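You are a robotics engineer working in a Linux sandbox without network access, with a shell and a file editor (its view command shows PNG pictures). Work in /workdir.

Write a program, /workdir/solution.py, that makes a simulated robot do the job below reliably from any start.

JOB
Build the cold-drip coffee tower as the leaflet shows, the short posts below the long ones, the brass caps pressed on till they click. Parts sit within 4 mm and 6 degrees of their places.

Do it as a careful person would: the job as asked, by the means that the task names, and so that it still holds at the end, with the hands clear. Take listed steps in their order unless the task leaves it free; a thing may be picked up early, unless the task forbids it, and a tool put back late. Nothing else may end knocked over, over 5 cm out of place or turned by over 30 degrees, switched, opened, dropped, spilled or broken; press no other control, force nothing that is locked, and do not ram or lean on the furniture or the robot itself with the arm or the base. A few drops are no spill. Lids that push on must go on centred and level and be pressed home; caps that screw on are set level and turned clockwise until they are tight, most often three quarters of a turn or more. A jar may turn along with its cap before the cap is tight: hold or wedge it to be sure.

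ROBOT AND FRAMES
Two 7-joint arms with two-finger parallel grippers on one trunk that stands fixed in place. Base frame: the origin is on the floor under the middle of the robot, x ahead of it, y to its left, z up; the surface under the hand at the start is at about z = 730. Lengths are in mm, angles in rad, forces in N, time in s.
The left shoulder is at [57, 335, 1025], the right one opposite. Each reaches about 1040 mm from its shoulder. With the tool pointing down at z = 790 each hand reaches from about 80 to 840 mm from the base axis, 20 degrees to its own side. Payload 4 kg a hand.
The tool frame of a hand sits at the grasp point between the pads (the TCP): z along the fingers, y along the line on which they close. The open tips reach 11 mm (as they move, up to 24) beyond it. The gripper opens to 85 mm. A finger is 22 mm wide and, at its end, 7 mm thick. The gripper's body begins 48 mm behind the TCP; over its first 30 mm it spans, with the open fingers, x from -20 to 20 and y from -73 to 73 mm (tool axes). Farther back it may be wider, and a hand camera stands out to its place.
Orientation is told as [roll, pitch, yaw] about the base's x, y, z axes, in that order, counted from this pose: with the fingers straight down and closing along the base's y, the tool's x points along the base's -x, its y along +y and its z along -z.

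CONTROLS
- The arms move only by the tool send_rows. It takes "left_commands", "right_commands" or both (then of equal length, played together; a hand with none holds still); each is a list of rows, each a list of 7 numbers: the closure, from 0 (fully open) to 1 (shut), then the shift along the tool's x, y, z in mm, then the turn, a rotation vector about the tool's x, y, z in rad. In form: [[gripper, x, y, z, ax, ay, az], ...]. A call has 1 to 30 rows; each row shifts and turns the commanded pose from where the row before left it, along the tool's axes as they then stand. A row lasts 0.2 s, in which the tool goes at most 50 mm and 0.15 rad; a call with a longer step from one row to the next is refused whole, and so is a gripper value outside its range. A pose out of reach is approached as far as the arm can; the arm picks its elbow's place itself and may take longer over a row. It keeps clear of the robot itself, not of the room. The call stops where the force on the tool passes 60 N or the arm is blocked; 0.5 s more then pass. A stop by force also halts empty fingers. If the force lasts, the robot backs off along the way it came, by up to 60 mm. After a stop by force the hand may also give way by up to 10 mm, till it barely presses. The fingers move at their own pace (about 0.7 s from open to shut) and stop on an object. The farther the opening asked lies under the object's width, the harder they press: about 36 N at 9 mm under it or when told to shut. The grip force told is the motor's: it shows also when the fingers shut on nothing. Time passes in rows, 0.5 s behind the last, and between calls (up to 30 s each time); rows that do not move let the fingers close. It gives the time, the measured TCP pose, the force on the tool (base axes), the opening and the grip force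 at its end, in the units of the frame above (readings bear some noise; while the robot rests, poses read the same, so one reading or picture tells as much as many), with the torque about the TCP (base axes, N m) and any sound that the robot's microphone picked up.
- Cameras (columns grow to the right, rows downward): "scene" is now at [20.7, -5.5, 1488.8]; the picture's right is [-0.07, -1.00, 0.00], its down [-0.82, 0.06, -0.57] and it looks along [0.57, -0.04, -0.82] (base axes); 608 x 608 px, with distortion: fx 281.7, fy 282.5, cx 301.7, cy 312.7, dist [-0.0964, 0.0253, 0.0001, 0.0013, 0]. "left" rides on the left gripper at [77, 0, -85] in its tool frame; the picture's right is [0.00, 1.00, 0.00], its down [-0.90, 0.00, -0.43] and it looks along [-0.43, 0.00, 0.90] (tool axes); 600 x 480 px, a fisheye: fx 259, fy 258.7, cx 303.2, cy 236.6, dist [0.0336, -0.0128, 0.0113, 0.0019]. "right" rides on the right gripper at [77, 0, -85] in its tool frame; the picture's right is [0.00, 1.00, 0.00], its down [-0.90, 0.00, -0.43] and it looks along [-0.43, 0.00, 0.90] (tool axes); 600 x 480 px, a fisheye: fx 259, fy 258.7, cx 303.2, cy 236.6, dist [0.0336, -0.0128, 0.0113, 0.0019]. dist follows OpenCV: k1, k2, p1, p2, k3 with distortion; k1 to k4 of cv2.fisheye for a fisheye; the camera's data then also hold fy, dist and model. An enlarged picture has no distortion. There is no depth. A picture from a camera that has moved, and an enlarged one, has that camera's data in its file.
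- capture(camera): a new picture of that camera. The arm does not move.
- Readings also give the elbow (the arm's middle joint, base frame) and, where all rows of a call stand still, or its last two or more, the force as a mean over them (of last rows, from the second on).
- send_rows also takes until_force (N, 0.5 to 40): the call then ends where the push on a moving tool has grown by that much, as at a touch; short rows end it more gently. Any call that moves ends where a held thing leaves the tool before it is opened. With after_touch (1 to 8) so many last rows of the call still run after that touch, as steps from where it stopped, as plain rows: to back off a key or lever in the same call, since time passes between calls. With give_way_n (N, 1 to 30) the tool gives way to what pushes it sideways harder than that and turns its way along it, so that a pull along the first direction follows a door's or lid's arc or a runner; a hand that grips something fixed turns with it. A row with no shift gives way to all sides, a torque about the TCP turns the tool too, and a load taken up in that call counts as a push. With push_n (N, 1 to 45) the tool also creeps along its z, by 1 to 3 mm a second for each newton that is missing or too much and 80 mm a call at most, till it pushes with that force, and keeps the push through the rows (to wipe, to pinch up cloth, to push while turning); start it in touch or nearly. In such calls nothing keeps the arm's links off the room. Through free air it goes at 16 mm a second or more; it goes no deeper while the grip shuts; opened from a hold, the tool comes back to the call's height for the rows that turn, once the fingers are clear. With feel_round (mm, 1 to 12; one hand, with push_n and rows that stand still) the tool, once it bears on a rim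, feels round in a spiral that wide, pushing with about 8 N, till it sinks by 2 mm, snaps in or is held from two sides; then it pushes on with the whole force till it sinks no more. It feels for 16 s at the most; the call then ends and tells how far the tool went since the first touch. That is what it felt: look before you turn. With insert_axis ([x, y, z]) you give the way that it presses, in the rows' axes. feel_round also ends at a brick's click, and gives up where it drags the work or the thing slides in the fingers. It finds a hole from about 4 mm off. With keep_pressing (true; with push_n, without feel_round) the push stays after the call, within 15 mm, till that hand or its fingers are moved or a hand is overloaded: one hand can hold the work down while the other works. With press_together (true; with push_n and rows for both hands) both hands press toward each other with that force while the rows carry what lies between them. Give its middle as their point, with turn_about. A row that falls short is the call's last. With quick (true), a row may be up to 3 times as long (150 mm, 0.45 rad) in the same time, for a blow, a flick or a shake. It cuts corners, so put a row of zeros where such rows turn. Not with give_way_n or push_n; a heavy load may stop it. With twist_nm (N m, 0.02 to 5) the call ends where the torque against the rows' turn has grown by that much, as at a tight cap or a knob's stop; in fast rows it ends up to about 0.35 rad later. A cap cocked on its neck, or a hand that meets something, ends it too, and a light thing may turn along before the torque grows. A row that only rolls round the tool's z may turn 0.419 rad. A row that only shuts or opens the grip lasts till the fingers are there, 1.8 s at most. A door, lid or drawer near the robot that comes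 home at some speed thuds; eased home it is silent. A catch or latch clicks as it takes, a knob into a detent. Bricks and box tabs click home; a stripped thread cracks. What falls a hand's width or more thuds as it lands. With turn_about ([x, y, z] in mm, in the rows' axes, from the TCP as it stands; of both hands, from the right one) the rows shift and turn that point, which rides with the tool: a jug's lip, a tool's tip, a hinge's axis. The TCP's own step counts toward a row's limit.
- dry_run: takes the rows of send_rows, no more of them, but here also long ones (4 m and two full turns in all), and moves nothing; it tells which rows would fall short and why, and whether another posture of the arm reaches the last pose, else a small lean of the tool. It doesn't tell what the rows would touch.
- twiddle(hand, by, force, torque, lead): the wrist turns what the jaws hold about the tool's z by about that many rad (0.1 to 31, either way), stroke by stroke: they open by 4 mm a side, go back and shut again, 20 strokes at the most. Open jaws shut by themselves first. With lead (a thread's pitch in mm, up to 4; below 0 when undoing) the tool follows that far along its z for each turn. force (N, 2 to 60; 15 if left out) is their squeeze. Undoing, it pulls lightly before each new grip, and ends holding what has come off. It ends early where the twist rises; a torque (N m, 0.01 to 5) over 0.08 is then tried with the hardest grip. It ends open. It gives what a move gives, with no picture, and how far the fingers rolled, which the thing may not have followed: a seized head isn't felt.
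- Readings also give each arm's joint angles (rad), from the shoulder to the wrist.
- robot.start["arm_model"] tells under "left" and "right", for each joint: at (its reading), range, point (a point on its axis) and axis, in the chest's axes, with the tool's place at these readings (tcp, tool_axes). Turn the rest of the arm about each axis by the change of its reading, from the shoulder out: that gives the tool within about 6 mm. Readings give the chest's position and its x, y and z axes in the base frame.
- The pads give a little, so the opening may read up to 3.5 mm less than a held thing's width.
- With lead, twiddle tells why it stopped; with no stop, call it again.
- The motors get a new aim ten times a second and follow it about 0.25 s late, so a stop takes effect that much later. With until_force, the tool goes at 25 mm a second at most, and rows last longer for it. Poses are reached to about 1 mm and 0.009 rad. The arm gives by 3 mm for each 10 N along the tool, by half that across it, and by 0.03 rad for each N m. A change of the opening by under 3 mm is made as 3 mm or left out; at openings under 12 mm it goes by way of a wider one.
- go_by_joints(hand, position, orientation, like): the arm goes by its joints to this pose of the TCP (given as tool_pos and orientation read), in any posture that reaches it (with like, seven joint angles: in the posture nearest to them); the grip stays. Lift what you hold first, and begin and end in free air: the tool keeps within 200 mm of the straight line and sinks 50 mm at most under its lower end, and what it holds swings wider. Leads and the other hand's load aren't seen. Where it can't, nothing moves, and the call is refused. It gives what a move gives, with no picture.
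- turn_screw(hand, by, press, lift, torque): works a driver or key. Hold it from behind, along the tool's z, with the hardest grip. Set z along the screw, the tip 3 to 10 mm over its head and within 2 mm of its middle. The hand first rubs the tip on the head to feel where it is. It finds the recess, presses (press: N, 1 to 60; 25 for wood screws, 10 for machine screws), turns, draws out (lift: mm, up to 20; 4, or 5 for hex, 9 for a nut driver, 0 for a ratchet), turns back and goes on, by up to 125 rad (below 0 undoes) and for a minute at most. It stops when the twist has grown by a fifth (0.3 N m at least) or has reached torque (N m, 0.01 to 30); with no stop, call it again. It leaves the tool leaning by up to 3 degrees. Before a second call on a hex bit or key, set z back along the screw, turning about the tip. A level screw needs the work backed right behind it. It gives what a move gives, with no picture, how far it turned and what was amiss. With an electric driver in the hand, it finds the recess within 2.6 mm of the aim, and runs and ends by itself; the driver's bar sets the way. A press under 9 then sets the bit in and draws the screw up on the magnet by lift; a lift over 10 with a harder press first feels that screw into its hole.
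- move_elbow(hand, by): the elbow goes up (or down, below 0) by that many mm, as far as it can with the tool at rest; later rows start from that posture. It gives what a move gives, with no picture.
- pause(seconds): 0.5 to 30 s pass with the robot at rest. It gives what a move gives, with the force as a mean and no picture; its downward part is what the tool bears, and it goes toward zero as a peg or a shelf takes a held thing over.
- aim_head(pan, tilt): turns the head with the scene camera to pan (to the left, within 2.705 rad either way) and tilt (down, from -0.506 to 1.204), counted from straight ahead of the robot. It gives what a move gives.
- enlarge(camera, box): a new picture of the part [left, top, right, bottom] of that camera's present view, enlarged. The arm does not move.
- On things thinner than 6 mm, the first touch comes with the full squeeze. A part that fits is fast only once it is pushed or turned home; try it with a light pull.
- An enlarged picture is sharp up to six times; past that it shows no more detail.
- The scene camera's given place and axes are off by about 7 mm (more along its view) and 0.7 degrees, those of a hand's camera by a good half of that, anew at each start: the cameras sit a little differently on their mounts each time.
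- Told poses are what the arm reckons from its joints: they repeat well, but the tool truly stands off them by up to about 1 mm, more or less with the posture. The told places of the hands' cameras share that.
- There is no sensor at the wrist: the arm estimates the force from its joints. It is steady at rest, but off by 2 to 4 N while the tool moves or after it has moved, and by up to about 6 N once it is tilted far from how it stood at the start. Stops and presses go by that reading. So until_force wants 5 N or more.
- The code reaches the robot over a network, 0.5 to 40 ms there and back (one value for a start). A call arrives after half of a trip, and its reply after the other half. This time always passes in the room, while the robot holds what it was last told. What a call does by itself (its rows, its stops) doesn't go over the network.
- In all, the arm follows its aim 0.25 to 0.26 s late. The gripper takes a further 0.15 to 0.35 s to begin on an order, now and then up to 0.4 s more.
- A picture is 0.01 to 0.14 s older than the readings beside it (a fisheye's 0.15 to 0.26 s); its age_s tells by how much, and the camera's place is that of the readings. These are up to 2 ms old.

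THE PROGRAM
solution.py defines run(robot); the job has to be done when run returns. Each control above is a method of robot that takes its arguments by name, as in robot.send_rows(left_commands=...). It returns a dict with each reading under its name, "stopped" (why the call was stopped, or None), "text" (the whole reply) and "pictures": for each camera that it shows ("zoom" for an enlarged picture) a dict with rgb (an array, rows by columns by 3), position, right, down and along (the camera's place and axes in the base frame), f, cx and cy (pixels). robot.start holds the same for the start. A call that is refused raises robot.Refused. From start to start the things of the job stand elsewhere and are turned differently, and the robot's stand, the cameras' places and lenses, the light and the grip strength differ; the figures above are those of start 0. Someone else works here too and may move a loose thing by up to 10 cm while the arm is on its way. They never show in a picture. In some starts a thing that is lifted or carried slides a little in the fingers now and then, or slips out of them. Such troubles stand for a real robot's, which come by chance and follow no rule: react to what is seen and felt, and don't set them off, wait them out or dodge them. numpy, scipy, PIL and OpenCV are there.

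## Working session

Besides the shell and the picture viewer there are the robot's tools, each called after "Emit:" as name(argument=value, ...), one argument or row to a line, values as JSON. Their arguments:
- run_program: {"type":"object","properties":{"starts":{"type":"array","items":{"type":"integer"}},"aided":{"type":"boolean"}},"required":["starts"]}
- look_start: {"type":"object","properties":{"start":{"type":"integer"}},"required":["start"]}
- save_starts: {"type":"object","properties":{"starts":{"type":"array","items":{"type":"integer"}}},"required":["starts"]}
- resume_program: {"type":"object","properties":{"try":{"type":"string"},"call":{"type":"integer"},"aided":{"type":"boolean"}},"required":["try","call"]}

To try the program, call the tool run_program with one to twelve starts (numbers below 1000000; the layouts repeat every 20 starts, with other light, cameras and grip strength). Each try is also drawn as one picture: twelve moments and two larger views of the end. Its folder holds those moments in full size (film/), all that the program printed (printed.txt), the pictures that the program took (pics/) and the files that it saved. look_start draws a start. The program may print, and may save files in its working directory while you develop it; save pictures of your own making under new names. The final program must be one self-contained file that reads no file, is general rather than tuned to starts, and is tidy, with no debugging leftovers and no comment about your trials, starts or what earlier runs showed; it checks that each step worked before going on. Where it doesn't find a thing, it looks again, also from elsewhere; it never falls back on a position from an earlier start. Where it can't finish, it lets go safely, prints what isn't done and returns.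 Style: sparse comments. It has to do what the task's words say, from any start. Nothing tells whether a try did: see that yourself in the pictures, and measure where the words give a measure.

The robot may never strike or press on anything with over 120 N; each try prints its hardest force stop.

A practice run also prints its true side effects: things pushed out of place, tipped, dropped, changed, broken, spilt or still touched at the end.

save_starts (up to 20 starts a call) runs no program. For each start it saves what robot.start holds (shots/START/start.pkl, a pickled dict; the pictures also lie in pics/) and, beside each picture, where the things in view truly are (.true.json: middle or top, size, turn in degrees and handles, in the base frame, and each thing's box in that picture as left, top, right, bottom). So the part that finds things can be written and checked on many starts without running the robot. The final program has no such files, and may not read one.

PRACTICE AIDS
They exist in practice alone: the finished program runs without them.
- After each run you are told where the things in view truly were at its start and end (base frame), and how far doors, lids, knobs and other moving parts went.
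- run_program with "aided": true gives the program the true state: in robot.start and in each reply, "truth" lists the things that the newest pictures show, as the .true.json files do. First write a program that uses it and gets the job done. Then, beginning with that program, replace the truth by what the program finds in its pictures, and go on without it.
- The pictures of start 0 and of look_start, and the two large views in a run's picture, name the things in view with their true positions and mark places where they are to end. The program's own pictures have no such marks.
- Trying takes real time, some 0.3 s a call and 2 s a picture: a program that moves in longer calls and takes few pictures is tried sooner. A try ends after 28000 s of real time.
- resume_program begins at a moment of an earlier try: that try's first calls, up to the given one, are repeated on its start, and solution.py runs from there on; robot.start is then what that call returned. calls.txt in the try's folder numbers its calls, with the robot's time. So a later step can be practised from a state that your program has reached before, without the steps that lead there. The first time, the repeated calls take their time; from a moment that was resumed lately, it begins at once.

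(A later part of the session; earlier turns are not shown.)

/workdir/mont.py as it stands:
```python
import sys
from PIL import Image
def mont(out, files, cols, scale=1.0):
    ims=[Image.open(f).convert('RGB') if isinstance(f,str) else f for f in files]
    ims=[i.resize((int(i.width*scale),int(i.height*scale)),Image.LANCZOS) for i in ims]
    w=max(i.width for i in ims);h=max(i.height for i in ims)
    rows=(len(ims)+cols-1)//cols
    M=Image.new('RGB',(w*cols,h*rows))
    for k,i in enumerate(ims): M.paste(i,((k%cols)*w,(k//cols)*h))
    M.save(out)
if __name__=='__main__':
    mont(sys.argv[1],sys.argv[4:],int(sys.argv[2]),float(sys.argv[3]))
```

View /workdir/my/a.png

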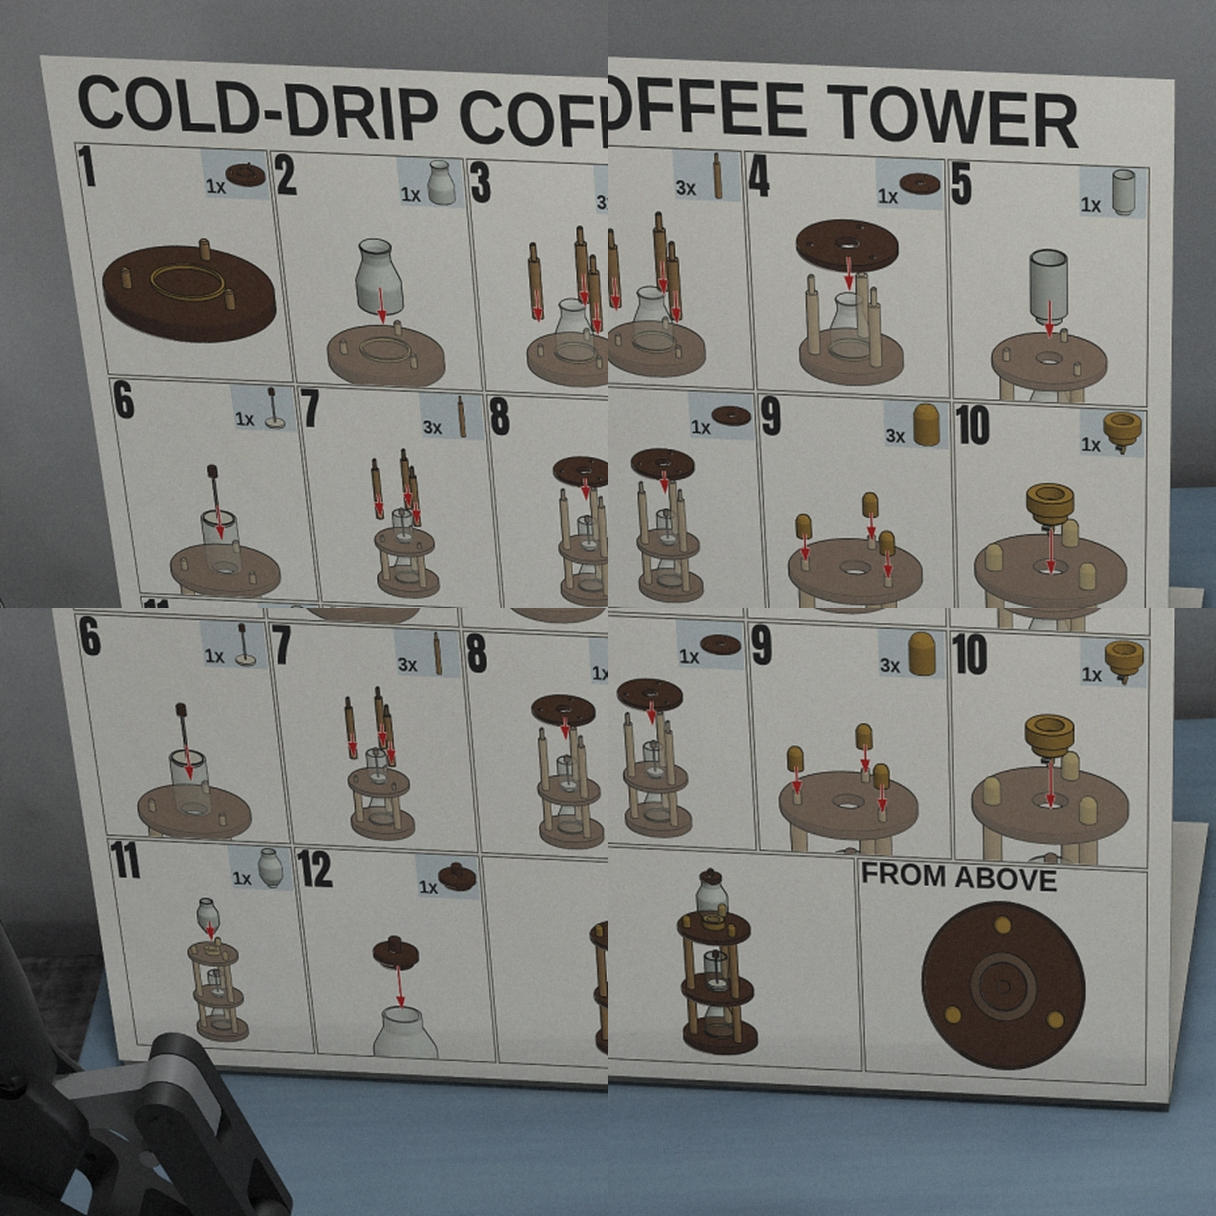

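View /workdir/my/b.png

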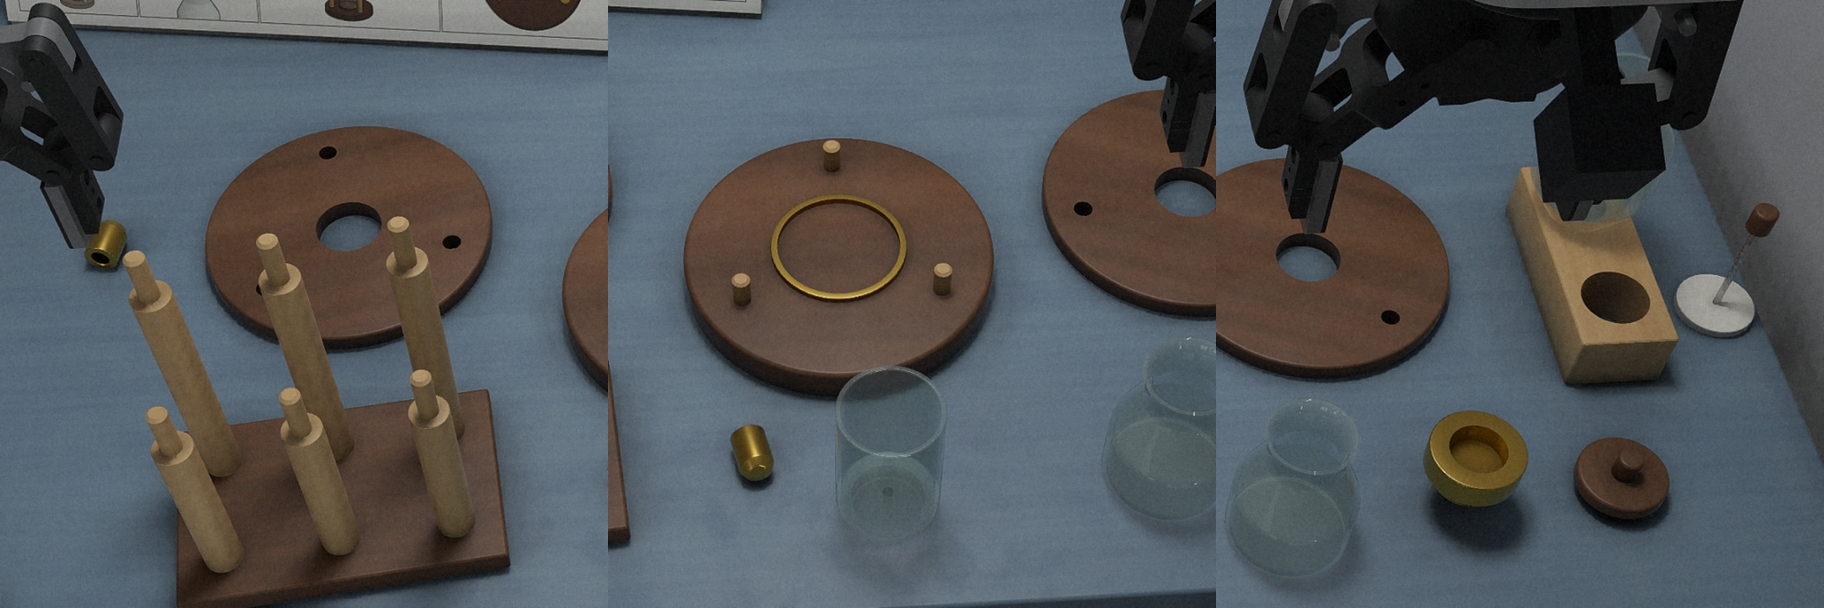

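```bash
cd /workdir; cat shots/0/pics/000_scene.true.json | head -c 900; echo; python3 - <<'EOF'
import json,pickle
for s in range(20):
    seen={}
    for c in ('scene','left','right'):
        t=json.load(open(f'shots/{s}/pics/000_{c}.true.json'))
        t=t if isinstance(t,list) else t['things']
        for o in t:
            k=(o['name'],tuple(o.get('centre',o.get('middle'))))
            seen[k]=o
    st=pickle.load(open(f'shots/{s}/start.pkl','rb'))
    print(s, 'L',st['left_tool_pos'],'R',st['right_tool_pos'],st['chest position'],st['head pan, tilt'])
    print('   ', '; '.join(f"{k[0].split()[0][:2]}{k[0].split()[1][:3]} {int(k[1][0])},{int(k[1][1])}"+(f",{int(k[1][2])} y{int(o['yaw'])} t{o.get('tilt')}" if k[0] in('tower base','brass cap') else '') for k,o in seen.items()))
    print('   ',set((o['name'],tuple(o['size']),o['tilt'], o['foot_top_z'][0]-seen[[k for k in seen if k[0]=='tower base'][0]]['foot_top_z'][0]) for o in seen.values())-(ref if s else set()))
    if s==0: ref=set((o['name'],tuple(o['size']),o['tilt'], o['foot_top_z'][0]-730) for o in seen.values())
EOF
python3 - <<'EOF'
from mont import mont
from PIL import Image
mont('my/a.png',[Image.open(f'shots/{s}/pics/000_scene.png').crop((104,130,504,400)) for s in range(20)],4,1.15)
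EOF
```

```text
{"time_s": 0.0, "things": [{"name": "tower base", "centre": [640.0, -45.0, 749.0], "size": [176.0, 176.0, 38.0], "yaw": -90.0, "tilt": 0, "foot_top_z": [730.0, 768.0], "box": [273, 267, 324, 310]}, {"name": "glass carafe", "centre": [494.0, -209.0, 773.0], "size": [68.0, 68.0, 86.0], "yaw": -103.0, "tilt": 0, "foot_top_z": [730.0, 816.0], "box": [342, 300, 364, 331]}, {"name": "short post", "centre": [478.0, 220.0, 808.0], "size": [20.0, 20.0, 128.0], "yaw": -84.0, "tilt": 0, "foot_top_z": [744.0, 872.0], "box": [203, 307, 219, 334]}, {"name": "short post", "centre": [484.0, 160.0, 808.0], "size": [20.0, 20.0, 128.0], "yaw": -84.0, "tilt": 0, "foot_top_z": [744.0, 872.0], "box": [225, 304, 238, 332]}, {"name": "short post", "centre": [491.0, 100.0, 808.0], "size": [20.0, 20.0, 128.0], "yaw": -84.0, "tilt": 0, "foot_top_z": [744.0, 872.0], "box": [246, 301, 257, 329]}, {"name": "round she
0 L [478.1, 258.8, 1005.1] R [414.9, -197.7, 1073.5] [-0.0, 0.1, 1024.8] [-0.072, 0.96]
    tobas 640,-45,749 y-90 t0; glcar 494,-209; shpos 478,220; shpos 484,160; shpos 491,100; roshe 705,170; lopos 537,226; lopos 544,166; lopos 551,107; roshe 678,-253; glcyl 480,-60; cofil 631,-492; drval 506,-307; wafla 687,-415; flsto 507,-396; brcap 704,313,739 y169 t90
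    {('glass cylinder', (54.0, 54.0, 90.0), 0, 0.0), ('long post', (20.0, 20.0, 168.0), 0, 14.0), ('short post', (20.0, 20.0, 128.0), 0, 14.0), ('glass carafe', (68.0, 68.0, 86.0), 0, 0.0), ('water flask', (72.0, 72.0, 110.0), 0, 26.0), ('round shelf', (170.0, 170.0, 12.0), 0, 0.0), ('brass cap', (19.0, 19.0, 27.0), 90, 0.0), ('tower base', (176.0, 176.0, 38.0), 0, 0.0), ('coffee filter', (46.0, 46.0, 85.0), 0, 0.0), ('drip valve', (52.0, 52.0, 48.0), 0, 0.0), ('flask stopper', (50.0, 50.0, 30.0), 0, 0.0)}
1 L [501.0, 209.2, 1027.0] R [430.6, -160.1, 1055.4] [0.3, 0.1, 1024.7] [-0.108, 0.89]
    tobas 581,-34,749 y-92 t0; glcar 429,-225; shpos 428,241; shpos 434,181; shpos 439,121; roshe 636,167; lopos 488,246; lopos 493,186; lopos 499,126; roshe 628,-243; glcyl 421,-54; cofil 474,-346; drval 541,-418; wafla 717,-417; flsto 429,-470; brcap 489,324,739 y-94 t90
    set()
2 L [508.8, 190.5, 1013.5] R [491.2, -233.3, 1017.9] [-0.1, -0.3, 1024.9] [-0.066, 0.89]
    tobas 619,-31,749 y-91 t0; glcar 457,-30; shpos 468,251; shpos 470,191; shpos 473,131; roshe 704,249; lopos 528,253; lopos 530,193; lopos 532,133; roshe 663,-244; glcyl 508,-206; cofil 493,-311; drval 572,-483; wafla 688,-412; flsto 483,-418; brcap 488,319,739 y-158 t90
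    set()
3 L [549.8, 293.0, 1000.4] R [518.5, -160.8, 1010.1] [-0.1, 0.0, 1024.9] [-0.007, 0.916]
    tobas 596,20,749 y-86 t0; glcar 439,-105; shpos 424,305; shpos 433,245; shpos 442,186; roshe 668,264; lopos 484,314; lopos 492,254; lopos 501,195; roshe 620,-205; glcyl 451,-224; cofil 464,-303; drval 516,-391; wafla 683,-371; flsto 439,-404; brcap 427,59,739 y174 t90
    set()
4 L [528.5, 260.3, 1031.6] R [502.3, -208.2, 1048.5] [0.1, 0.2, 1024.9] [-0.099, 0.862]
    tobas 635,-52,749 y-92 t0; glcar 482,-77; shpos 487,228; shpos 482,168; shpos 478,108; roshe 738,169; lopos 546,224; lopos 542,164; lopos 538,104; roshe 801,-279; glcyl 538,-214; cofil 472,-359; drval 658,-440; wafla 731,-451; flsto 574,-433; brcap 694,383,739 y1 t90
    {('drip valve', (52.0, 52.0, 48.0), 0, 6.0)}
5 L [498.3, 215.8, 981.5] R [495.8, -223.2, 1034.0] [0.0, 0.1, 1024.9] [-0.021, 0.88]
    tobas 534,0,749 y-91 t0; glcar 353,-15; shpos 323,240; shpos 327,180; shpos 331,120; roshe 547,225; lopos 383,244; lopos 387,184; lopos 391,124; roshe 675,-198; glcyl 427,-209; cofil 333,-289; drval 453,-415; wafla 526,-405; flsto 341,-110; brcap 372,324,739 y155 t90
    {('drip valve', (52.0, 52.0, 48.0), 0, 6.0)}
6 L [502.8, 207.2, 986.4] R [443.7, -119.5, 1040.1] [0.0, -0.0, 1024.9] [0.031, 0.691]
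    tobas 606,-2,749 y1 t0; glcar 636,-189; shpos 530,266; shpos 534,206; shpos 537,146; roshe 741,250; lopos 590,269; lopos 593,209; lopos 597,149; roshe 887,-154; glcyl 545,-150; cofil 650,-284; drval 617,-401; wafla 858,-338; flsto 517,-395; brcap 541,332,739 y19 t90
    set()
7 L [512.3, 181.9, 1047.8] R [510.8, -185.2, 1015.1] [0.0, -0.2, 1024.8] [-0.112, 0.777]
    tobas 590,5,749 y-90 t0; glcar 432,-24; shpos 454,295; shpos 454,235; shpos 453,175; roshe 679,274; lopos 514,295; lopos 514,235; lopos 513,175; roshe 711,-228; glcyl 440,-243; cofil 453,-123; drval 599,-403; wafla 673,-400; flsto 524,-238; brcap 641,149,739 y89 t90
    {('drip valve', (52.0, 52.0, 48.0), 0, 6.0)}
8 L [469.6, 273.2, 1057.0] R [504.5, -201.8, 996.4] [-0.1, 0.2, 1024.7] [-0.005, 1.087]
    tobas 490,5,749 y-90 t0; glcar 316,73; shpos 355,280; shpos 355,220; shpos 355,160; roshe 555,220; lopos 415,280; lopos 415,220; lopos 415,160; roshe 551,-201; glcyl 339,-230; cofil 406,-144; drval 546,-410; wafla 615,-384; flsto 405,-375; brcap 512,390,739 y-168 t90
    {('drip valve', (52.0, 52.0, 48.0), 0, 6.0)}
9 L [480.3, 254.1, 1029.3] R [430.4, -162.6, 1058.6] [-0.1, -0.2, 1024.8] [-0.082, 0.846]
    tobas 690,-45,749 y-90 t0; glcar 538,-37; shpos 551,230; shpos 552,170; shpos 554,110; roshe 765,180; lopos 611,231; lopos 612,171; lopos 614,111; roshe 794,-244; glcyl 568,-338; cofil 545,-160; drval 651,-450; wafla 725,-452; flsto 533,-438; brcap 523,384,739 y-162 t90
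    {('drip valve', (52.0, 52.0, 48.0), 0, 6.0)}
10 L [495.8, 222.7, 1050.9] R [469.8, -273.6, 1090.1] [0.0, -0.1, 1024.4] [-0.232, 0.948]
    tobas 682,-99,749 y-87 t0; glcar 458,-93; shpos 439,175; shpos 430,115; shpos 420,56; roshe 670,116; lopos 498,165; lopos 489,106; lopos 480,47; roshe 687,-337; glcyl 543,-248; cofil 536,-354; drval 446,-367; wafla 637,-465; flsto 523,-555; brcap 527,246,739 y153 t90
    set()
11 L [477.5, 260.1, 1060.4] R [442.0, -127.9, 1080.0] [0.0, 0.1, 1024.8] [-0.026, 0.862]
    tobas 649,7,749 y-86 t0; glcar 572,-170; shpos 532,288; shpos 533,228; shpos 535,168; roshe 765,245; lopos 592,289; lopos 593,229; lopos 595,169; roshe 774,-228; glcyl 615,-292; cofil 519,-264; drval 689,-395; wafla 763,-401; flsto 569,-401; brcap 649,438,739 y-160 t90
    {('drip valve', (52.0, 52.0, 48.0), 0, 6.0)}
12 L [471.0, 271.2, 1016.2] R [430.9, -160.4, 1086.1] [-0.1, -0.1, 1025.1] [-0.098, 0.901]
    tobas 590,5,749 y-90 t0; glcar 535,-236; shpos 416,308; shpos 421,249; shpos 427,189; roshe 635,240; lopos 476,314; lopos 481,254; lopos 487,195; roshe 692,-193; glcyl 448,-134; cofil 457,-330; drval 735,-376; wafla 636,-369; flsto 446,-427; brcap 630,390,739 y-111 t90
    set()
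13 L [430.0, 162.8, 1066.9] R [475.1, -263.5, 1033.6] [0.1, 0.0, 1024.8] [-0.016, 0.785]
    tobas 651,-3,749 y-92 t0; glcar 466,-149; shpos 485,281; shpos 484,221; shpos 483,161; roshe 684,220; lopos 545,281; lopos 544,221; lopos 543,161; roshe 681,-212; glcyl 541,-254; cofil 507,-43; drval 530,-372; wafla 781,-412; flsto 431,-392; brcap 702,438,739 y74 t90
    set()
14 L [495.8, 223.9, 1053.5] R [511.5, -183.9, 1035.7] [-0.1, 0.1, 1025.0] [-0.03, 0.974]
    tobas 640,5,749 y-90 t0; glcar 562,-236; shpos 505,280; shpos 505,220; shpos 505,160; roshe 695,243; lopos 565,280; lopos 565,220; lopos 565,160; roshe 722,-186; glcyl 450,-7; cofil 463,-173; drval 639,-367; wafla 705,-400; flsto 506,-382; brcap 549,338,739 y101 t90
    {('drip valve', (52.0, 52.0, 48.0), 0, 6.0)}
15 L [494.2, 227.3, 1000.2] R [447.1, -107.7, 1073.6] [-0.1, 0.0, 1024.7] [0.005, 0.881]
    tobas 687,10,749 y-91 t0; glcar 522,-34; shpos 541,289; shpos 540,230; shpos 538,170; roshe 781,222; lopos 601,288; lopos 600,228; lopos 598,168; roshe 720,-205; glcyl 524,-136; cofil 548,-241; drval 735,-441; wafla 737,-365; flsto 543,-339; brcap 511,403,739 y-56 t90
    set()
16 L [486.4, 242.4, 1049.0] R [525.9, -138.2, 1025.4] [0.1, -0.0, 1024.7] [-0.075, 0.826]
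    tobas 598,12,749 y-90 t0; glcar 484,-143; shpos 455,280; shpos 455,220; shpos 455,160; roshe 639,274; lopos 515,280; lopos 515,220; lopos 515,160; roshe 811,-202; glcyl 534,-261; cofil 436,-326; drval 583,-390; wafla 654,-368; flsto 422,-411; brcap 488,394,739 y-4 t90
    {('drip valve', (52.0, 52.0, 48.0), 0, 6.0)}
17 L [456.2, 295.7, 1077.6] R [446.0, -110.8, 1036.3] [-0.0, 0.0, 1024.7] [-0.016, 0.97]
    tobas 623,-33,749 y-90 t0; glcar 455,-139; shpos 436,257; shpos 434,197; shpos 431,137; roshe 628,167; lopos 496,255; lopos 493,195; lopos 491,135; roshe 627,-237; glcyl 479,-281; cofil 470,-31; drval 462,-405; wafla 536,-402; flsto 404,-329; brcap 464,374,739 y152 t90
    {('drip valve', (52.0, 52.0, 48.0), 0, 6.0)}
18 L [508.1, 191.6, 1013.3] R [498.4, -217.0, 1006.0] [-0.2, 0.1, 1024.8] [-0.213, 0.798]
    tobas 581,-92,749 y-93 t0; glcar 419,-162; shpos 387,175; shpos 389,115; shpos 392,55; roshe 623,127; lopos 447,178; lopos 449,118; lopos 452,58; roshe 498,-322; glcyl 344,-309; cofil 363,-412; drval 483,-493; wafla 643,-475; flsto 342,-495; brcap 373,-58,739 y-49 t90
    set()
19 L [522.8, 360.2, 1013.4] R [445.7, -115.6, 1039.2] [-0.1, 0.0, 1024.6] [0.054, 0.873]
    tobas 622,15,749 y-96 t0; glcar 459,-74; shpos 413,306; shpos 416,246; shpos 418,186; roshe 650,286; lopos 473,308; lopos 476,248; lopos 478,188; roshe 741,-204; glcyl 578,-194; cofil 430,-229; drval 582,-379; wafla 656,-380; flsto 428,-329; brcap 416,432,739 y-136 t90
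    {('drip valve', (52.0, 52.0, 48.0), 0, 6.0)}
```

View /workdir/my/a.png

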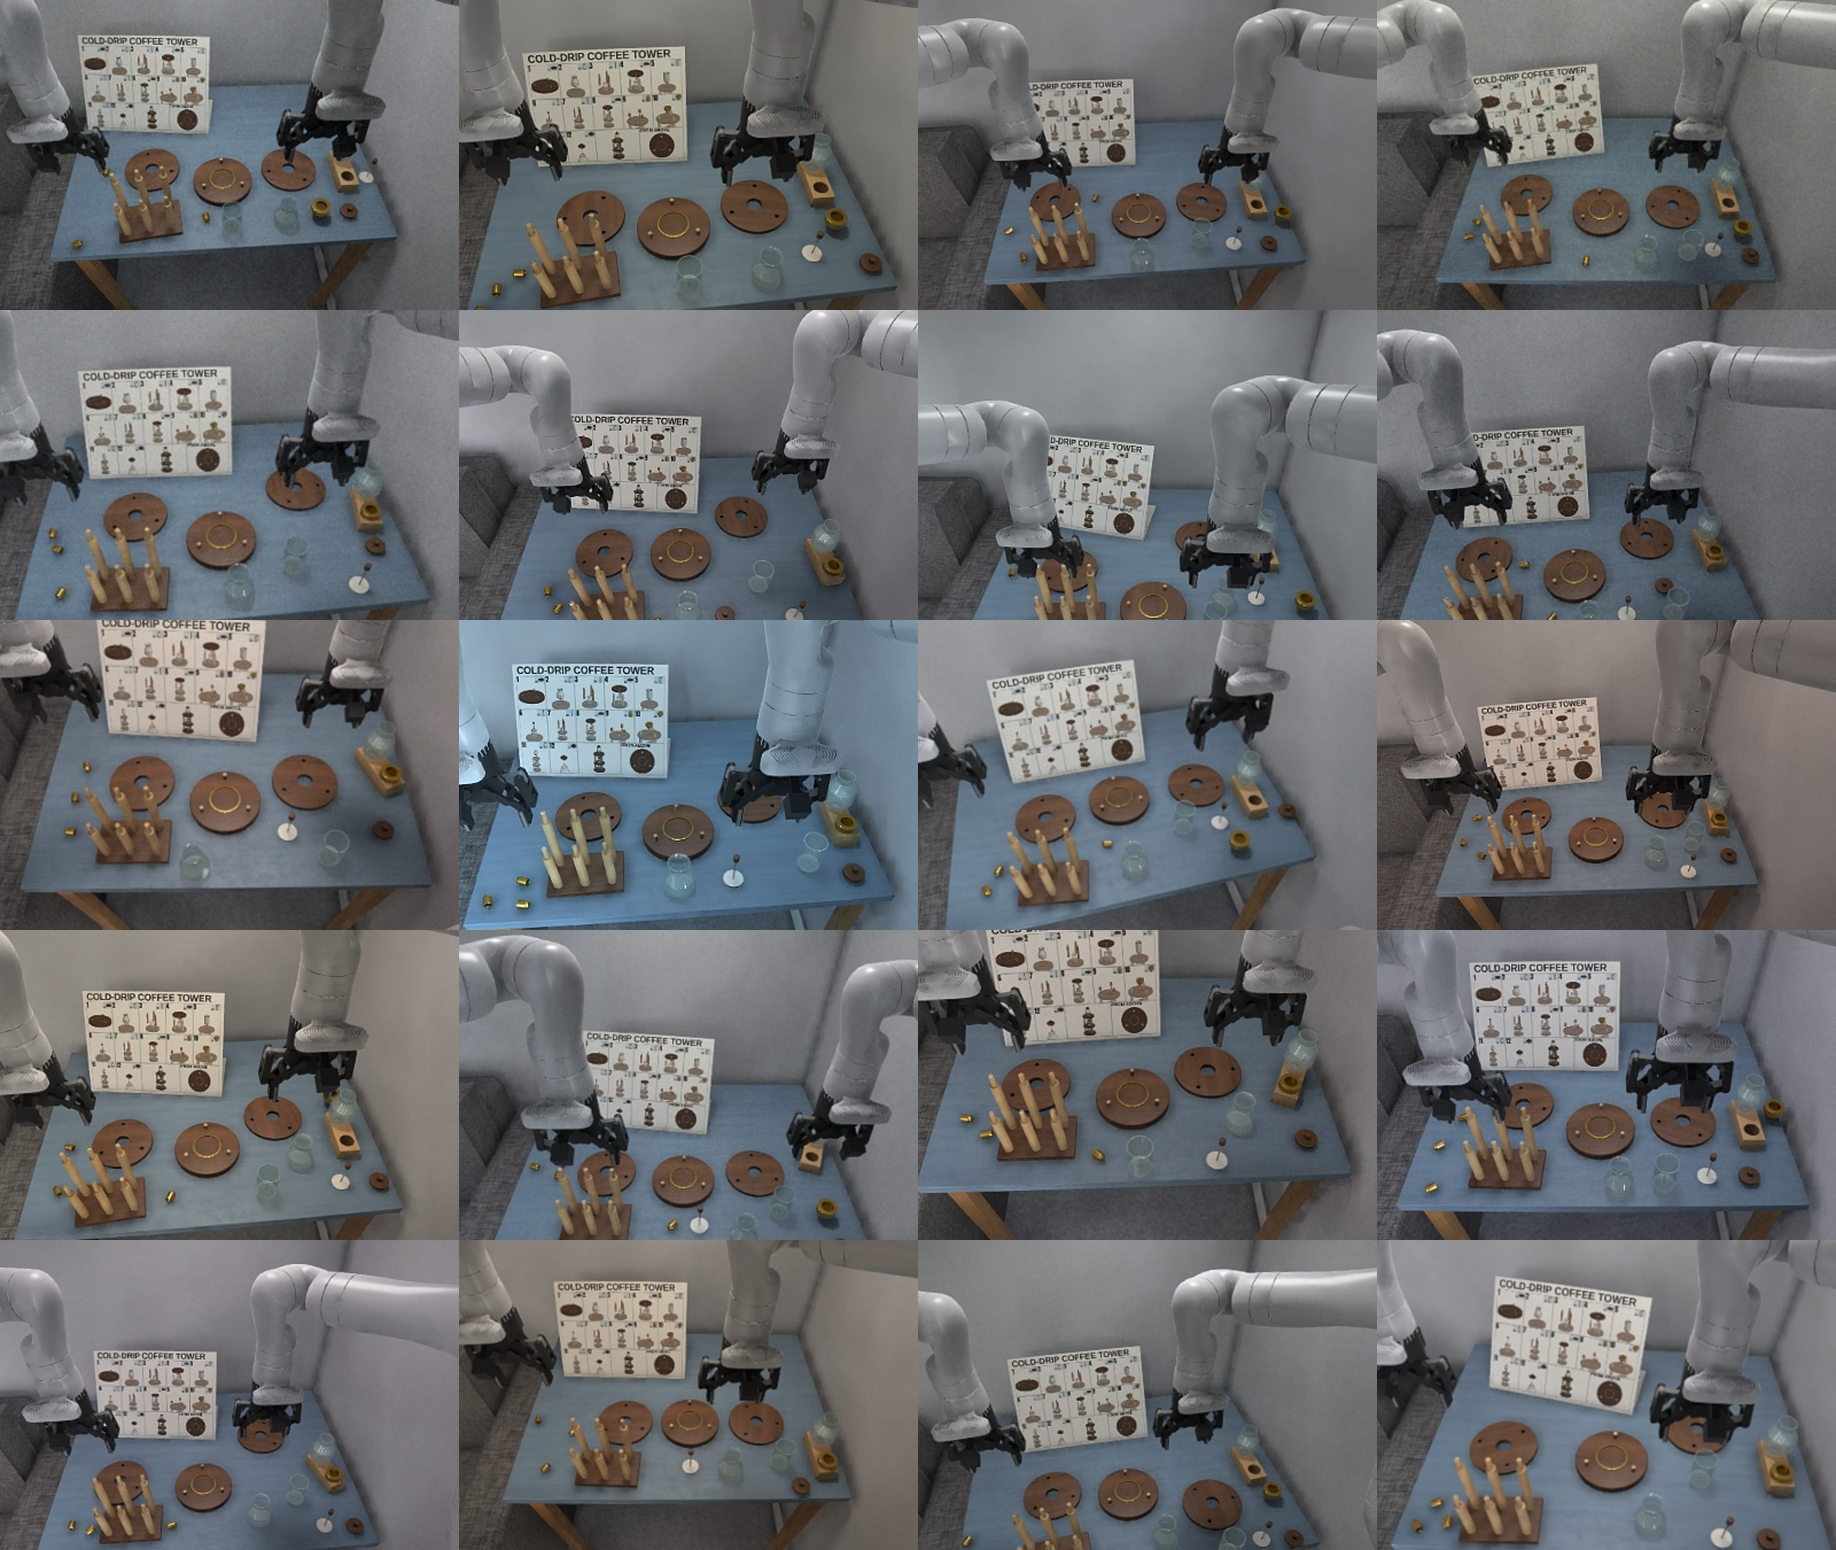

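```bash
cd /workdir
cat > solution.py <<'EOF'
import numpy as np, pickle, time
from scipy.spatial.transform import Rotation as Rot
R0=np.diag([-1.,1,-1])
def ori(yaw,pitch=0,roll=0): return Rot.from_euler('xyz',[roll,pitch,yaw]).as_matrix()@R0
class A:
    def __init__(s,robot): s.r=robot; s.last=robot.start; s.log=[]
    def pose(s,h):
        return np.array(s.last[h+'_tool_pos']), Rot.from_euler('xyz',s.last[h+'_orientation']).as_matrix()@R0
    def move(s,h,p,R,g=0,**kw):
        p0,Ra=s.pose(h); p=np.array(p,float)
        rv=Rot.from_matrix(Ra.T@R).as_rotvec()
        n=int(max(np.linalg.norm(p-p0)/45,np.linalg.norm(rv)/.14))+1
        rows=[];Rc=Ra
        for i in range(n):
            rows.append([g,*(Rc.T@(p-p0)/n),*(rv/n)]); Rc=Rc@Rot.from_rotvec(rv/n).as_matrix()
        t=time.time()
        s.last=s.r.send_rows(**{h+'_commands':[list(map(float,r)) for r in rows]},**kw)
        p1,R1=s.pose(h)
        print(h,p,'err',(p1-p).round(1),Rot.from_matrix(R.T@R1).as_rotvec().round(4),s.last['stopped'],s.last[h+'_joint angles'],s.last[h+'_elbow'],s.last[h+'_ft_force'],s.last['clock'],list(s.last['pictures']),round(time.time()-t,1))
    def cap(s,h,box=None,tag=''):
        t=time.time()
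        r=s.r.capture(camera=h) if box is None else s.r.enlarge(camera=h,box=box)
        pic=list(r['pictures'].values())[0]
        if len(s.log)<2: print({k:v for k,v in r.items() if k not in('pictures','truth')})
        s.log.append(dict(cam=h,box=box,tag=tag,pic=pic,read={k:v for k,v in s.last.items() if k!='pictures'},truth=r.get('truth')))
        if h!='scene':
            p,R=s.pose(h); C=np.array([pic['right'],pic['down'],pic['along']]).T
            print('   cam',len(s.log),(R.T@(pic['position']-p)).round(1),Rot.from_matrix(R.T@C).as_rotvec().round(4),pic['f'],pic['cx'],pic['cy'],pic['rgb'].shape,round(time.time()-t,1))
def run(robot):
    a=A(robot)
    a.move('right',[350,-400,1100],ori(0))
    print(a.last['text'])
    B=np.array([640,-45,750.])
    for yaw,pitch,d in [(0,0,130),(.9,0,130),(1.8,0,130),(2.7,0,130),(1.8,.4,130),(0.3,.4,130),(0.3,-.3,130),(0.3,0,60)]:
        R=ori(yaw,pitch)
        a.move('left',B-R[:,2]*d+[0,0,30],R)
        a.cap('left'); a.cap('left',[150,100,450,340])
    for g in (.3,.6,.8,1):
        a.move('left',B-R[:,2]*d+[0,0,30],R,g); print(a.last['left_finger_gap'],a.last['left_grasp_force']); a.cap('left',[150,140,450,380])
    print(robot.dry_run(left_commands=[[0,0,0,-100,0,0,0],[0,0,0,0,0,0,2.5],[0,-500,0,0,0,0,0]]))
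    pickle.dump(a.log,open('log.pkl','wb'))
EOF
```

```text
(no output)
```

Emit:
run_program(
  starts=[0],
  aided=true,
)

```text
start 0: the program ran to its end; ended at 23 s after 34 calls; force stops 0; side effects: none; picture: runs/003_start0/film.png
truly, at the start (base frame, mm): tower base middle [640.0, -45.0, 749.0], turned -90.0 degrees; glass carafe middle [494.0, -209.0, 773.0], turned -103.0 degrees; short post middle [478.0, 220.0, 808.0], turned -84.0 degrees; short post middle [484.0, 160.0, 808.0], turned -84.0 degrees; short post middle [491.0, 100.0, 808.0], turned -84.0 degrees; round shelf middle [705.0, 170.0, 736.0], turned -75.0 degrees; long post middle [537.0, 226.0, 828.0], turned -84.0 degrees; long post middle [544.0, 166.0, 828.0], turned -84.0 degrees; long post middle [551.0, 107.0, 828.0], turned -84.0 degrees; round shelf middle [678.0, -253.0, 736.0], turned -112.0 degrees; glass cylinder middle [480.0, -60.0, 775.0], turned 80.0 degrees; coffee filter middle [631.0, -492.0, 772.0], turned -9.0 degrees; drip valve middle [506.0, -307.0, 754.0], turned -166.0 degrees; water flask middle [687.0, -415.0, 811.0], turned -90.0 degrees; flask stopper middle [507.0, -396.0, 745.0], turned 8.0 degrees; brass cap middle [704.0, 313.0, 739.0], turned 169.0 degrees
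truly, at the end (base frame, mm): tower base middle [640.0, -45.0, 749.0], turned -90.0 degrees; glass carafe middle [494.0, -209.0, 773.0], turned -103.0 degrees; short post middle [478.0, 220.0, 808.0], turned -84.0 degrees; short post middle [484.0, 160.0, 808.0], turned -84.0 degrees; short post middle [491.0, 100.0, 808.0], turned -84.0 degrees; round shelf middle [705.0, 170.0, 736.0], turned -75.0 degrees; long post middle [537.0, 226.0, 828.0], turned -84.0 degrees; long post middle [544.0, 166.0, 828.0], turned -84.0 degrees; long post middle [551.0, 107.0, 828.0], turned -84.0 degrees; round shelf middle [678.0, -253.0, 736.0], turned -112.0 degrees; glass cylinder middle [480.0, -60.0, 775.0], turned 80.0 degrees; coffee filter middle [631.0, -492.0, 772.0], turned -9.0 degrees; drip valve middle [506.0, -307.0, 754.0], turned -166.0 degrees; water flask middle [687.0, -415.0, 811.0], turned -90.0 degrees; flask stopper middle [507.0, -396.0, 745.0], turned 8.0 degrees; brass cap middle [704.0, 313.0, 739.0], turned 169.0 degrees
s the last pose from here)', 'left hand would fall short': 'row 2, 3 (row 2: joint 7 at its end (1 is at the shoulder); short by 1.0 mm and 1.484 rad; no clear posture reaches the last pose from here)', 'truth': [{'name': 'tower base', 'centre': [640.0, -45.0, 749.0], 'size': [176.0, 176.0, 38.0], 'yaw': -90.0, 'tilt': 0, 'foot_top_z': [730.0, 768.0]}, {'name': 'glass carafe', 'centre': [494.0, -209.0, 773.0], 'size': [68.0, 68.0, 86.0], 'yaw': -103.0, 'tilt': 0, 'foot_top_z': [730.0, 816.0]}, {'name': 'short post', 'centre': [478.0, 220.0, 808.0], 'size': [20.0, 20.0, 128.0], 'yaw': -84.0, 'tilt': 0, 'foot_top_z': [744.0, 872.0]}, {'name': 'short post', 'centre': [484.0, 160.0, 808.0], 'size': [20.0, 20.0, 128.0], 'yaw': -84.0, 'tilt':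 0, 'foot_top_z': [744.0, 872.0]}, {'name': 'short post', 'centre': [491.0, 100.0, 808.0], 'size': [20.0, 20.0, 128.0], 'yaw': -84.0, 'tilt': 0, 'foot_top_z': [744.0, 872.0]}, {'name': 'round shelf', 'centre': [705.0, 170.0, 736.0], 'size': [170.0, 170.0, 12.0], 'yaw': -75.0, 'tilt': 0, 'foot_top_z': [730.0, 742.0]}, {'name': 'long post', 'centre': [537.0, 226.0, 828.0], 'size': [20.0, 20.0, 168.0], 'yaw': -84.0, 'tilt': 0, 'foot_top_z': [744.0, 912.0]}, {'name': 'long post', 'centre': [544.0, 166.0, 828.0], 'size': [20.0, 20.0, 168.0], 'yaw': -84.0, 'tilt': 0, 'foot_top_z': [744.0, 912.0]}, {'name': 'long post', 'centre': [551.0, 107.0, 828.0], 'size': [20.0, 20.0, 168.0], 'yaw': -84.0, 'tilt': 0, 'foot_top_z': [744.0, 912.0]}, {'name': 'round shelf', 'centre': [678.0, -253.0, 736.0], 'size': [170.0, 170.0, 12.0], 'yaw': -112.0, 'tilt': 0, 'foot_top_z': [730.0, 742.0]}, {'name': 'glass cylinder', 'centre': [480.0, -60.0, 775.0], 'size': [54.0, 54.0, 90.0], 'yaw': 80.0, 'tilt': 0, 'foot_top_z': [730.0, 820.0]}, {'name': 'coffee filter', 'centre': [631.0, -492.0, 772.0], 'size': [46.0, 46.0, 85.0], 'yaw': -9.0, 'tilt': 0, 'foot_top_z': [730.0, 815.0]}, {'name': 'drip valve', 'centre': [506.0, -307.0, 754.0], 'size': [52.0, 52.0, 48.0], 'yaw': -166.0, 'tilt': 0, 'foot_top_z': [730.0, 778.0]}, {'name': 'water flask', 'centre': [687.0, -415.0, 811.0], 'size': [72.0, 72.0, 110.0], 'yaw': -90.0, 'tilt': 0, 'foot_top_z': [756.0, 866.0]}, {'name': 'flask stopper', 'centre': [507.0, -396.0, 745.0], 'size': [50.0, 50.0, 30.0], 'yaw': 8.0, 'tilt': 0, 'foot_top_z': [730.0, 760.0]}, {'name': 'brass cap', 'centre': [704.0, 313.0, 739.0], 'size': [19.0, 19.0, 27.0], 'yaw': 169.0, 'tilt': 90, 'foot_top_z': [730.0, 749.0]}], 'pictures': {}}
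```

```bash
cd /workdir; ls runs/002*/; cut -c1-700 runs/002*/printed.txt
```

```text
ls: cannot access 'runs/002*/': No such file or directory
cut: 'runs/002*/printed.txt': No such file or directory
```

```bash
cd /workdir; ls runs/003*/; cut -c1-600 runs/003*/printed.txt; head -5 runs/003*/calls.txt | cut -c1-200; ls runs/003*/pics | grep png | tr '\n' ' '
```

```text
calls.txt
film
film.png
log.pkl
pics
printed.txt
solution.py
right [ 350. -400. 1100.] err [ 9.5 34.4 -2.6] [ 0.014  -0.009  -0.0019] stopped in row 5 (right hand): the arm was blocked (upper arm on something outside); the commanded pose is now the measured one [-1.457, 0.365, -1.775, 1.702, 0.375, 1.517, 2.794] [63.0, -475.0, 1420.1] [-1.2, 1.0, -0.7] 1.8 [] 1.2
clock: 1.8
left_tool_pos: [478.0, 259.2, 1005.3]
left_orientation: [0.0, 0.0, 0.0]
left_ft_force: [0.9, 0.9, -0.1]
left_wrist_torque: [-0.27, 0.11, 0.09]
left_finger_gap: 85.2
left_grasp_force: 0.1
left_joint angles: [-0.513, 0.51, -1.049, 1.592, 0.454, 1.307, 2.539]
left_elbow: [231.0, 436.1, 1394.9]
right_tool_pos: [359.5, -365.6, 1097.4]
right_orientation: [-0.014, -0.009, 0.002]
right_ft_force: [-1.2, 1.0, -0.7]
right_wrist_torque: [-0.06, -0.04, 0.09]
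right_finger_gap: 85.2
right_grasp_force: 0.0
right_joint angles: [-1.457, 0.365, -1.775, 1.702, 0.375, 1.517, 2.794]
right_elbow: [63.0, -475.0, 1420.1]
right joints allow a turn about the tool's z of: [6.283, -1.047]
the right upper arm leant on something, up to 33 N
chest position: [0.3, 0.6, 1024.8]
chest axes: [[1.0, -0.0001, -0.0003], [0.0001, 1.0, -0.0005], [0.0003, 0.0005, 1.0]]
head pan, tilt: [-0.072, 0.96]
stops so far: 1
stopped in row 5 (right hand): the arm was blocked (upper arm on something outside); the commanded pose is now the measured one
left [640. -45. 910.] err [-1.7 -0.7  0.2] [-0.002  0.002  0.   ] None [0.459, 1.168, -0.7, 0.424, 0.637, 1.642, 2.414] [408.8, 166.2, 1193.8] [-0.4, -1.5, -0.7] 4.1 [] 1.5
{'stopped': None, 'text': 'taken', 'taken': ''}
   cam 1 [ 77.    0.6 -83.6] [-0.3488 -0.3502  1.5436] 259.0 303.2 236.6 (480, 600, 3) 0.7
{'stopped': None, 'text': '1.62 times; it has an f, cx and cy of its own', '1.62 times; it has an f, cx and cy of its own': ''}
   cam 2 [ 77.    0.5 -83.6] [-0.3488 -0.3505  1.5437] 418.8 307.9 337.9 (600, 600, 3) 0.5
left [640. -45. 910.] err [0.5 0.  1.2] [0.001 0.    0.001] None [0.471, 1.154, -0.592, 0.419, 0.536, 1.63, 1.543] [404.3, 161.9, 1198.1] [-0.9, -0.1, -0.6] 6.3 [] 1.4
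   cam 3 [ 76.5   0.5 -83.8] [-0.3471 -0.3496  1.5442] 259.0 303.2 236.6 (480, 600, 3) 1.0
   cam 4 [ 76.5   0.5 -83.9] [-0.347  -0.3495  1.5443] 418.8 307.9 337.9 (600, 600, 3) 0.5
left [640. -45. 910.] err [ 0.1  0.6 -0.2] [-0.002  0.003 -0.005] None [0.485, 1.141, -0.478, 0.428, 0.429, 1.614, 0.66] [400.0, 158.0, 1203.0] [-0.3, -1.1, -0.4] 8.3 [] 1.3
   cam 5 [ 76.4   0.1 -83.7] [-0.3487 -0.349   1.5447] 259.0 303.2 236.6 (480, 600, 3) 0.7
   cam 6 [ 76.5   0.3 -83.7] [-0.3486 -0.3489  1.5451] 418.8 307.9 337.9 (600, 600, 3) 0.5
left [640. -45. 910.] err [-0.7 -1.1 -2.4] [0.004 0.    0.005] None [0.51, 1.131, -0.358, 0.435, 0.326, 1.602, -0.211] [394.2, 150.1, 1206.1] [-0.4, -1.9, -1.3] 10.3 [] 1.3
   cam 7 [ 76.2  -0.3 -83.7] [-0.3486 -0.3486  1.5447] 259.0 303.2 236.6 (480, 600, 3) 0.7
   cam 8 [ 76.1  -0.3 -83.7] [-0.3486 -0.3484  1.5448] 418.8 307.9 337.9 (600, 600, 3) 0.5
left [628.4980338    4.30043691 899.73792922] err [0.2 0.1 1.9] [0.0012 0.     0.0018] None [0.0, 0.925, -0.798, 1.218, 0.386, 0.922, 0.681] [393.0, 337.0, 1282.0] [-0.1, 0.4, 1.0] 12.4 [] 1.4
   cam 9 [ 75.9   0.3 -84.1] [-0.3485 -0.3477  1.5433] 259.0 303.2 236.6 (480, 600, 3) 0.8
   cam 10 [ 75.9   0.2 -84.1] [-0.3487 -0.3477  1.5431] 418.8 307.9 337.9 (600, 600, 3) 0.5
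left [688.36332175 -30.03947143 899.73792922] err [-26.4  15.3  -0.2] [ 0.2502 -0.0015 -0.5803] None [0.339, 1.351, -0.892, 0.054, 0.482, 1.838, 1.737] [449.1, 200.9, 1121.9] [0.9, 0.3, 0.8] 14.7 [] 1.5
   cam 11 [ 76.2   0.6 -83.8] [-0.3496 -0.3492  1.5441] 259.0 303.2 236.6 (480, 600, 3) 0.6
   cam 12 [ 76.2   0.6 -83.7] [-0.3497 -0.3492  1.544 ] 418.8 307.9 337.9 (600, 600, 3) 0.5
left [603.29823923 -56.35318503 904.19374359] err [0.4 0.9 0.7] [0.0046 0.005  0.0019] None [0.433, 0.97, -0.756, 1.021, 0.92, 1.3, 1.695] [376.0, 192.1, 1266.0] [-0.8, 0.1, 0.6] 16.8 [] 1.5
   cam 13 [ 77.5   0.4 -83.8] [-0.349  -0.35    1.5434] 259.0 303.2 236.6 (480, 600, 3) 0.8
   cam 14 [ 77.6   0.5 -83.7] [-0.349  -0.35    1.5435] 418.8 307.9 337.9 (600, 600, 3) 0.5
left [640. -45. 840.] err [-0.5 -0.6 -0.2] [ 0.    -0.005 -0.   ] None [0.393, 1.227, -0.82, 0.597, 0.77, 1.487, 2.021] [426.9, 186.0, 1171.0] [-0.3, -0.7, 0.5] 18.0 [] 0.8
   cam 15 [ 77.1   0.3 -83.6] [-0.3493 -0.3499  1.5429] 259.0 303.2 236.6 (480, 600, 3) 0.9
   cam 16 [ 77.1   0.3 -83.7] [-0.3498 -0.3502  1.5426] 418.8 307.9 337.9 (600, 600, 3) 0.6
left [640. -45. 840.] err [0.4 0.2 0.2] [-0.004  0.    -0.002] None [0.396, 1.234, -0.82, 0.576, 0.766, 1.501, 2.032] [428.0, 184.1, 1168.1] [-0.9, -0.5, -1.1] 19.2 [] 0.8
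59.2 0.1
   cam 17 [ 76.8   0.7 -83.8] [-0.3481 -0.3498  1.544 ] 414.0 307.9 246.6 (600, 600, 3) 0.6
left [640. -45. 840.] err [ 0.2 -0.3  0. ] [-0.004  0.    -0.002] None [0.398, 1.234, -0.82, 0.574, 0.766, 1.501, 2.032] [428.1, 182.8, 1168.1] [-0.7, -0.3, -1.5] 20.4 [] 0.7
34.4 0.1
   cam 18 [ 76.7   0.7 -84. ] [-0.3476 -0.35    1.5439] 414.0 307.9 246.6 (600, 600, 3) 0.6
left [640. -45. 840.] err [0.  0.2 0.2] [ 0.005  0.003 -0.002] None [0.387, 1.23, -0.826, 0.592, 0.763, 1.489, 2.03] [428.0, 186.9, 1169.9] [0.2, -0.5, -0.4] 21.7 [] 0.7
17.2 0.1
   cam 19 [ 76.6   0.7 -83.9] [-0.3474 -0.3492  1.5443] 414.0 307.9 246.6 (600, 600, 3) 0.6
left [640. -45. 840.] err [ 0.   0.2 -0.7] [-0.002  0.002 -0.002] None [0.394, 1.234, -0.82, 0.581, 0.764, 1.496, 2.03] [427.8, 185.0, 1168.1] [0.3, -0.7, 0.2] 22.9 [] 0.8
0.0 26.3
   cam 20 [ 76.9   0.2 -83.7] [-0.3492 -0.3506  1.5439] 414.0 307.9 246.6 (600, 600, 3) 0.6
{'stopped': None, 'text': 'left hand would fall short: row 2, 3 (row 2: joint 7 at its end (1 is at the shoulder); short by 1.0 mm and 1.484 rad; no clear posture reaches the last pose from here)', 'left hand would fall short': 'row 2, 3 (row 2: joint 7 at its end (1 is at the shoulder); short by 1.0 mm and 1.484 rad; no clear posture reaches the last pose from here)', 'truth': [{'name': 'tower base', 'centre': [640.0, -45.0, 749.0], 'size': [176.0, 176.0, 38.0], 'yaw': -90.0, 'tilt': 0, 'foot_top_z': [730.0, 768.0]}, {'name': 'glass carafe', 'centre': [494.0, -209.0, 773.0], 'size': [68.0, 68
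1 1.8 s send_rows
2 4.1 s send_rows
3 4.1 s capture
4 4.1 s enlarge
5 6.3 s send_rows
000_left.png 000_right.png 000_scene.png 003_left.png 004_zoom.png 007_left.png 008_zoom.png 010_left.png 011_zoom.png 013_left.png 014_zoom.png 017_left.png 018_zoom.png 020_left.png 021_zoom.png 023_left.png 024_zoom.png 027_left.png 028_zoom.png 030_zoom.png 032_zoom.png 034_zoom.png 036_zoom.png 
```

```bash
cd /workdir; P=runs/003_start0/pics; python3 mont.py my/a.png 3 0.9 $P/003_left.png $P/010_left.png $P/013_left.png $P/028_zoom.png $P/034_zoom.png $P/036_zoom.png; python3 mont.py my/b.png 3 0.9 shots/{0,6,10,13,18,19}/pics/000_scene.png
```

```text
(no output)
```

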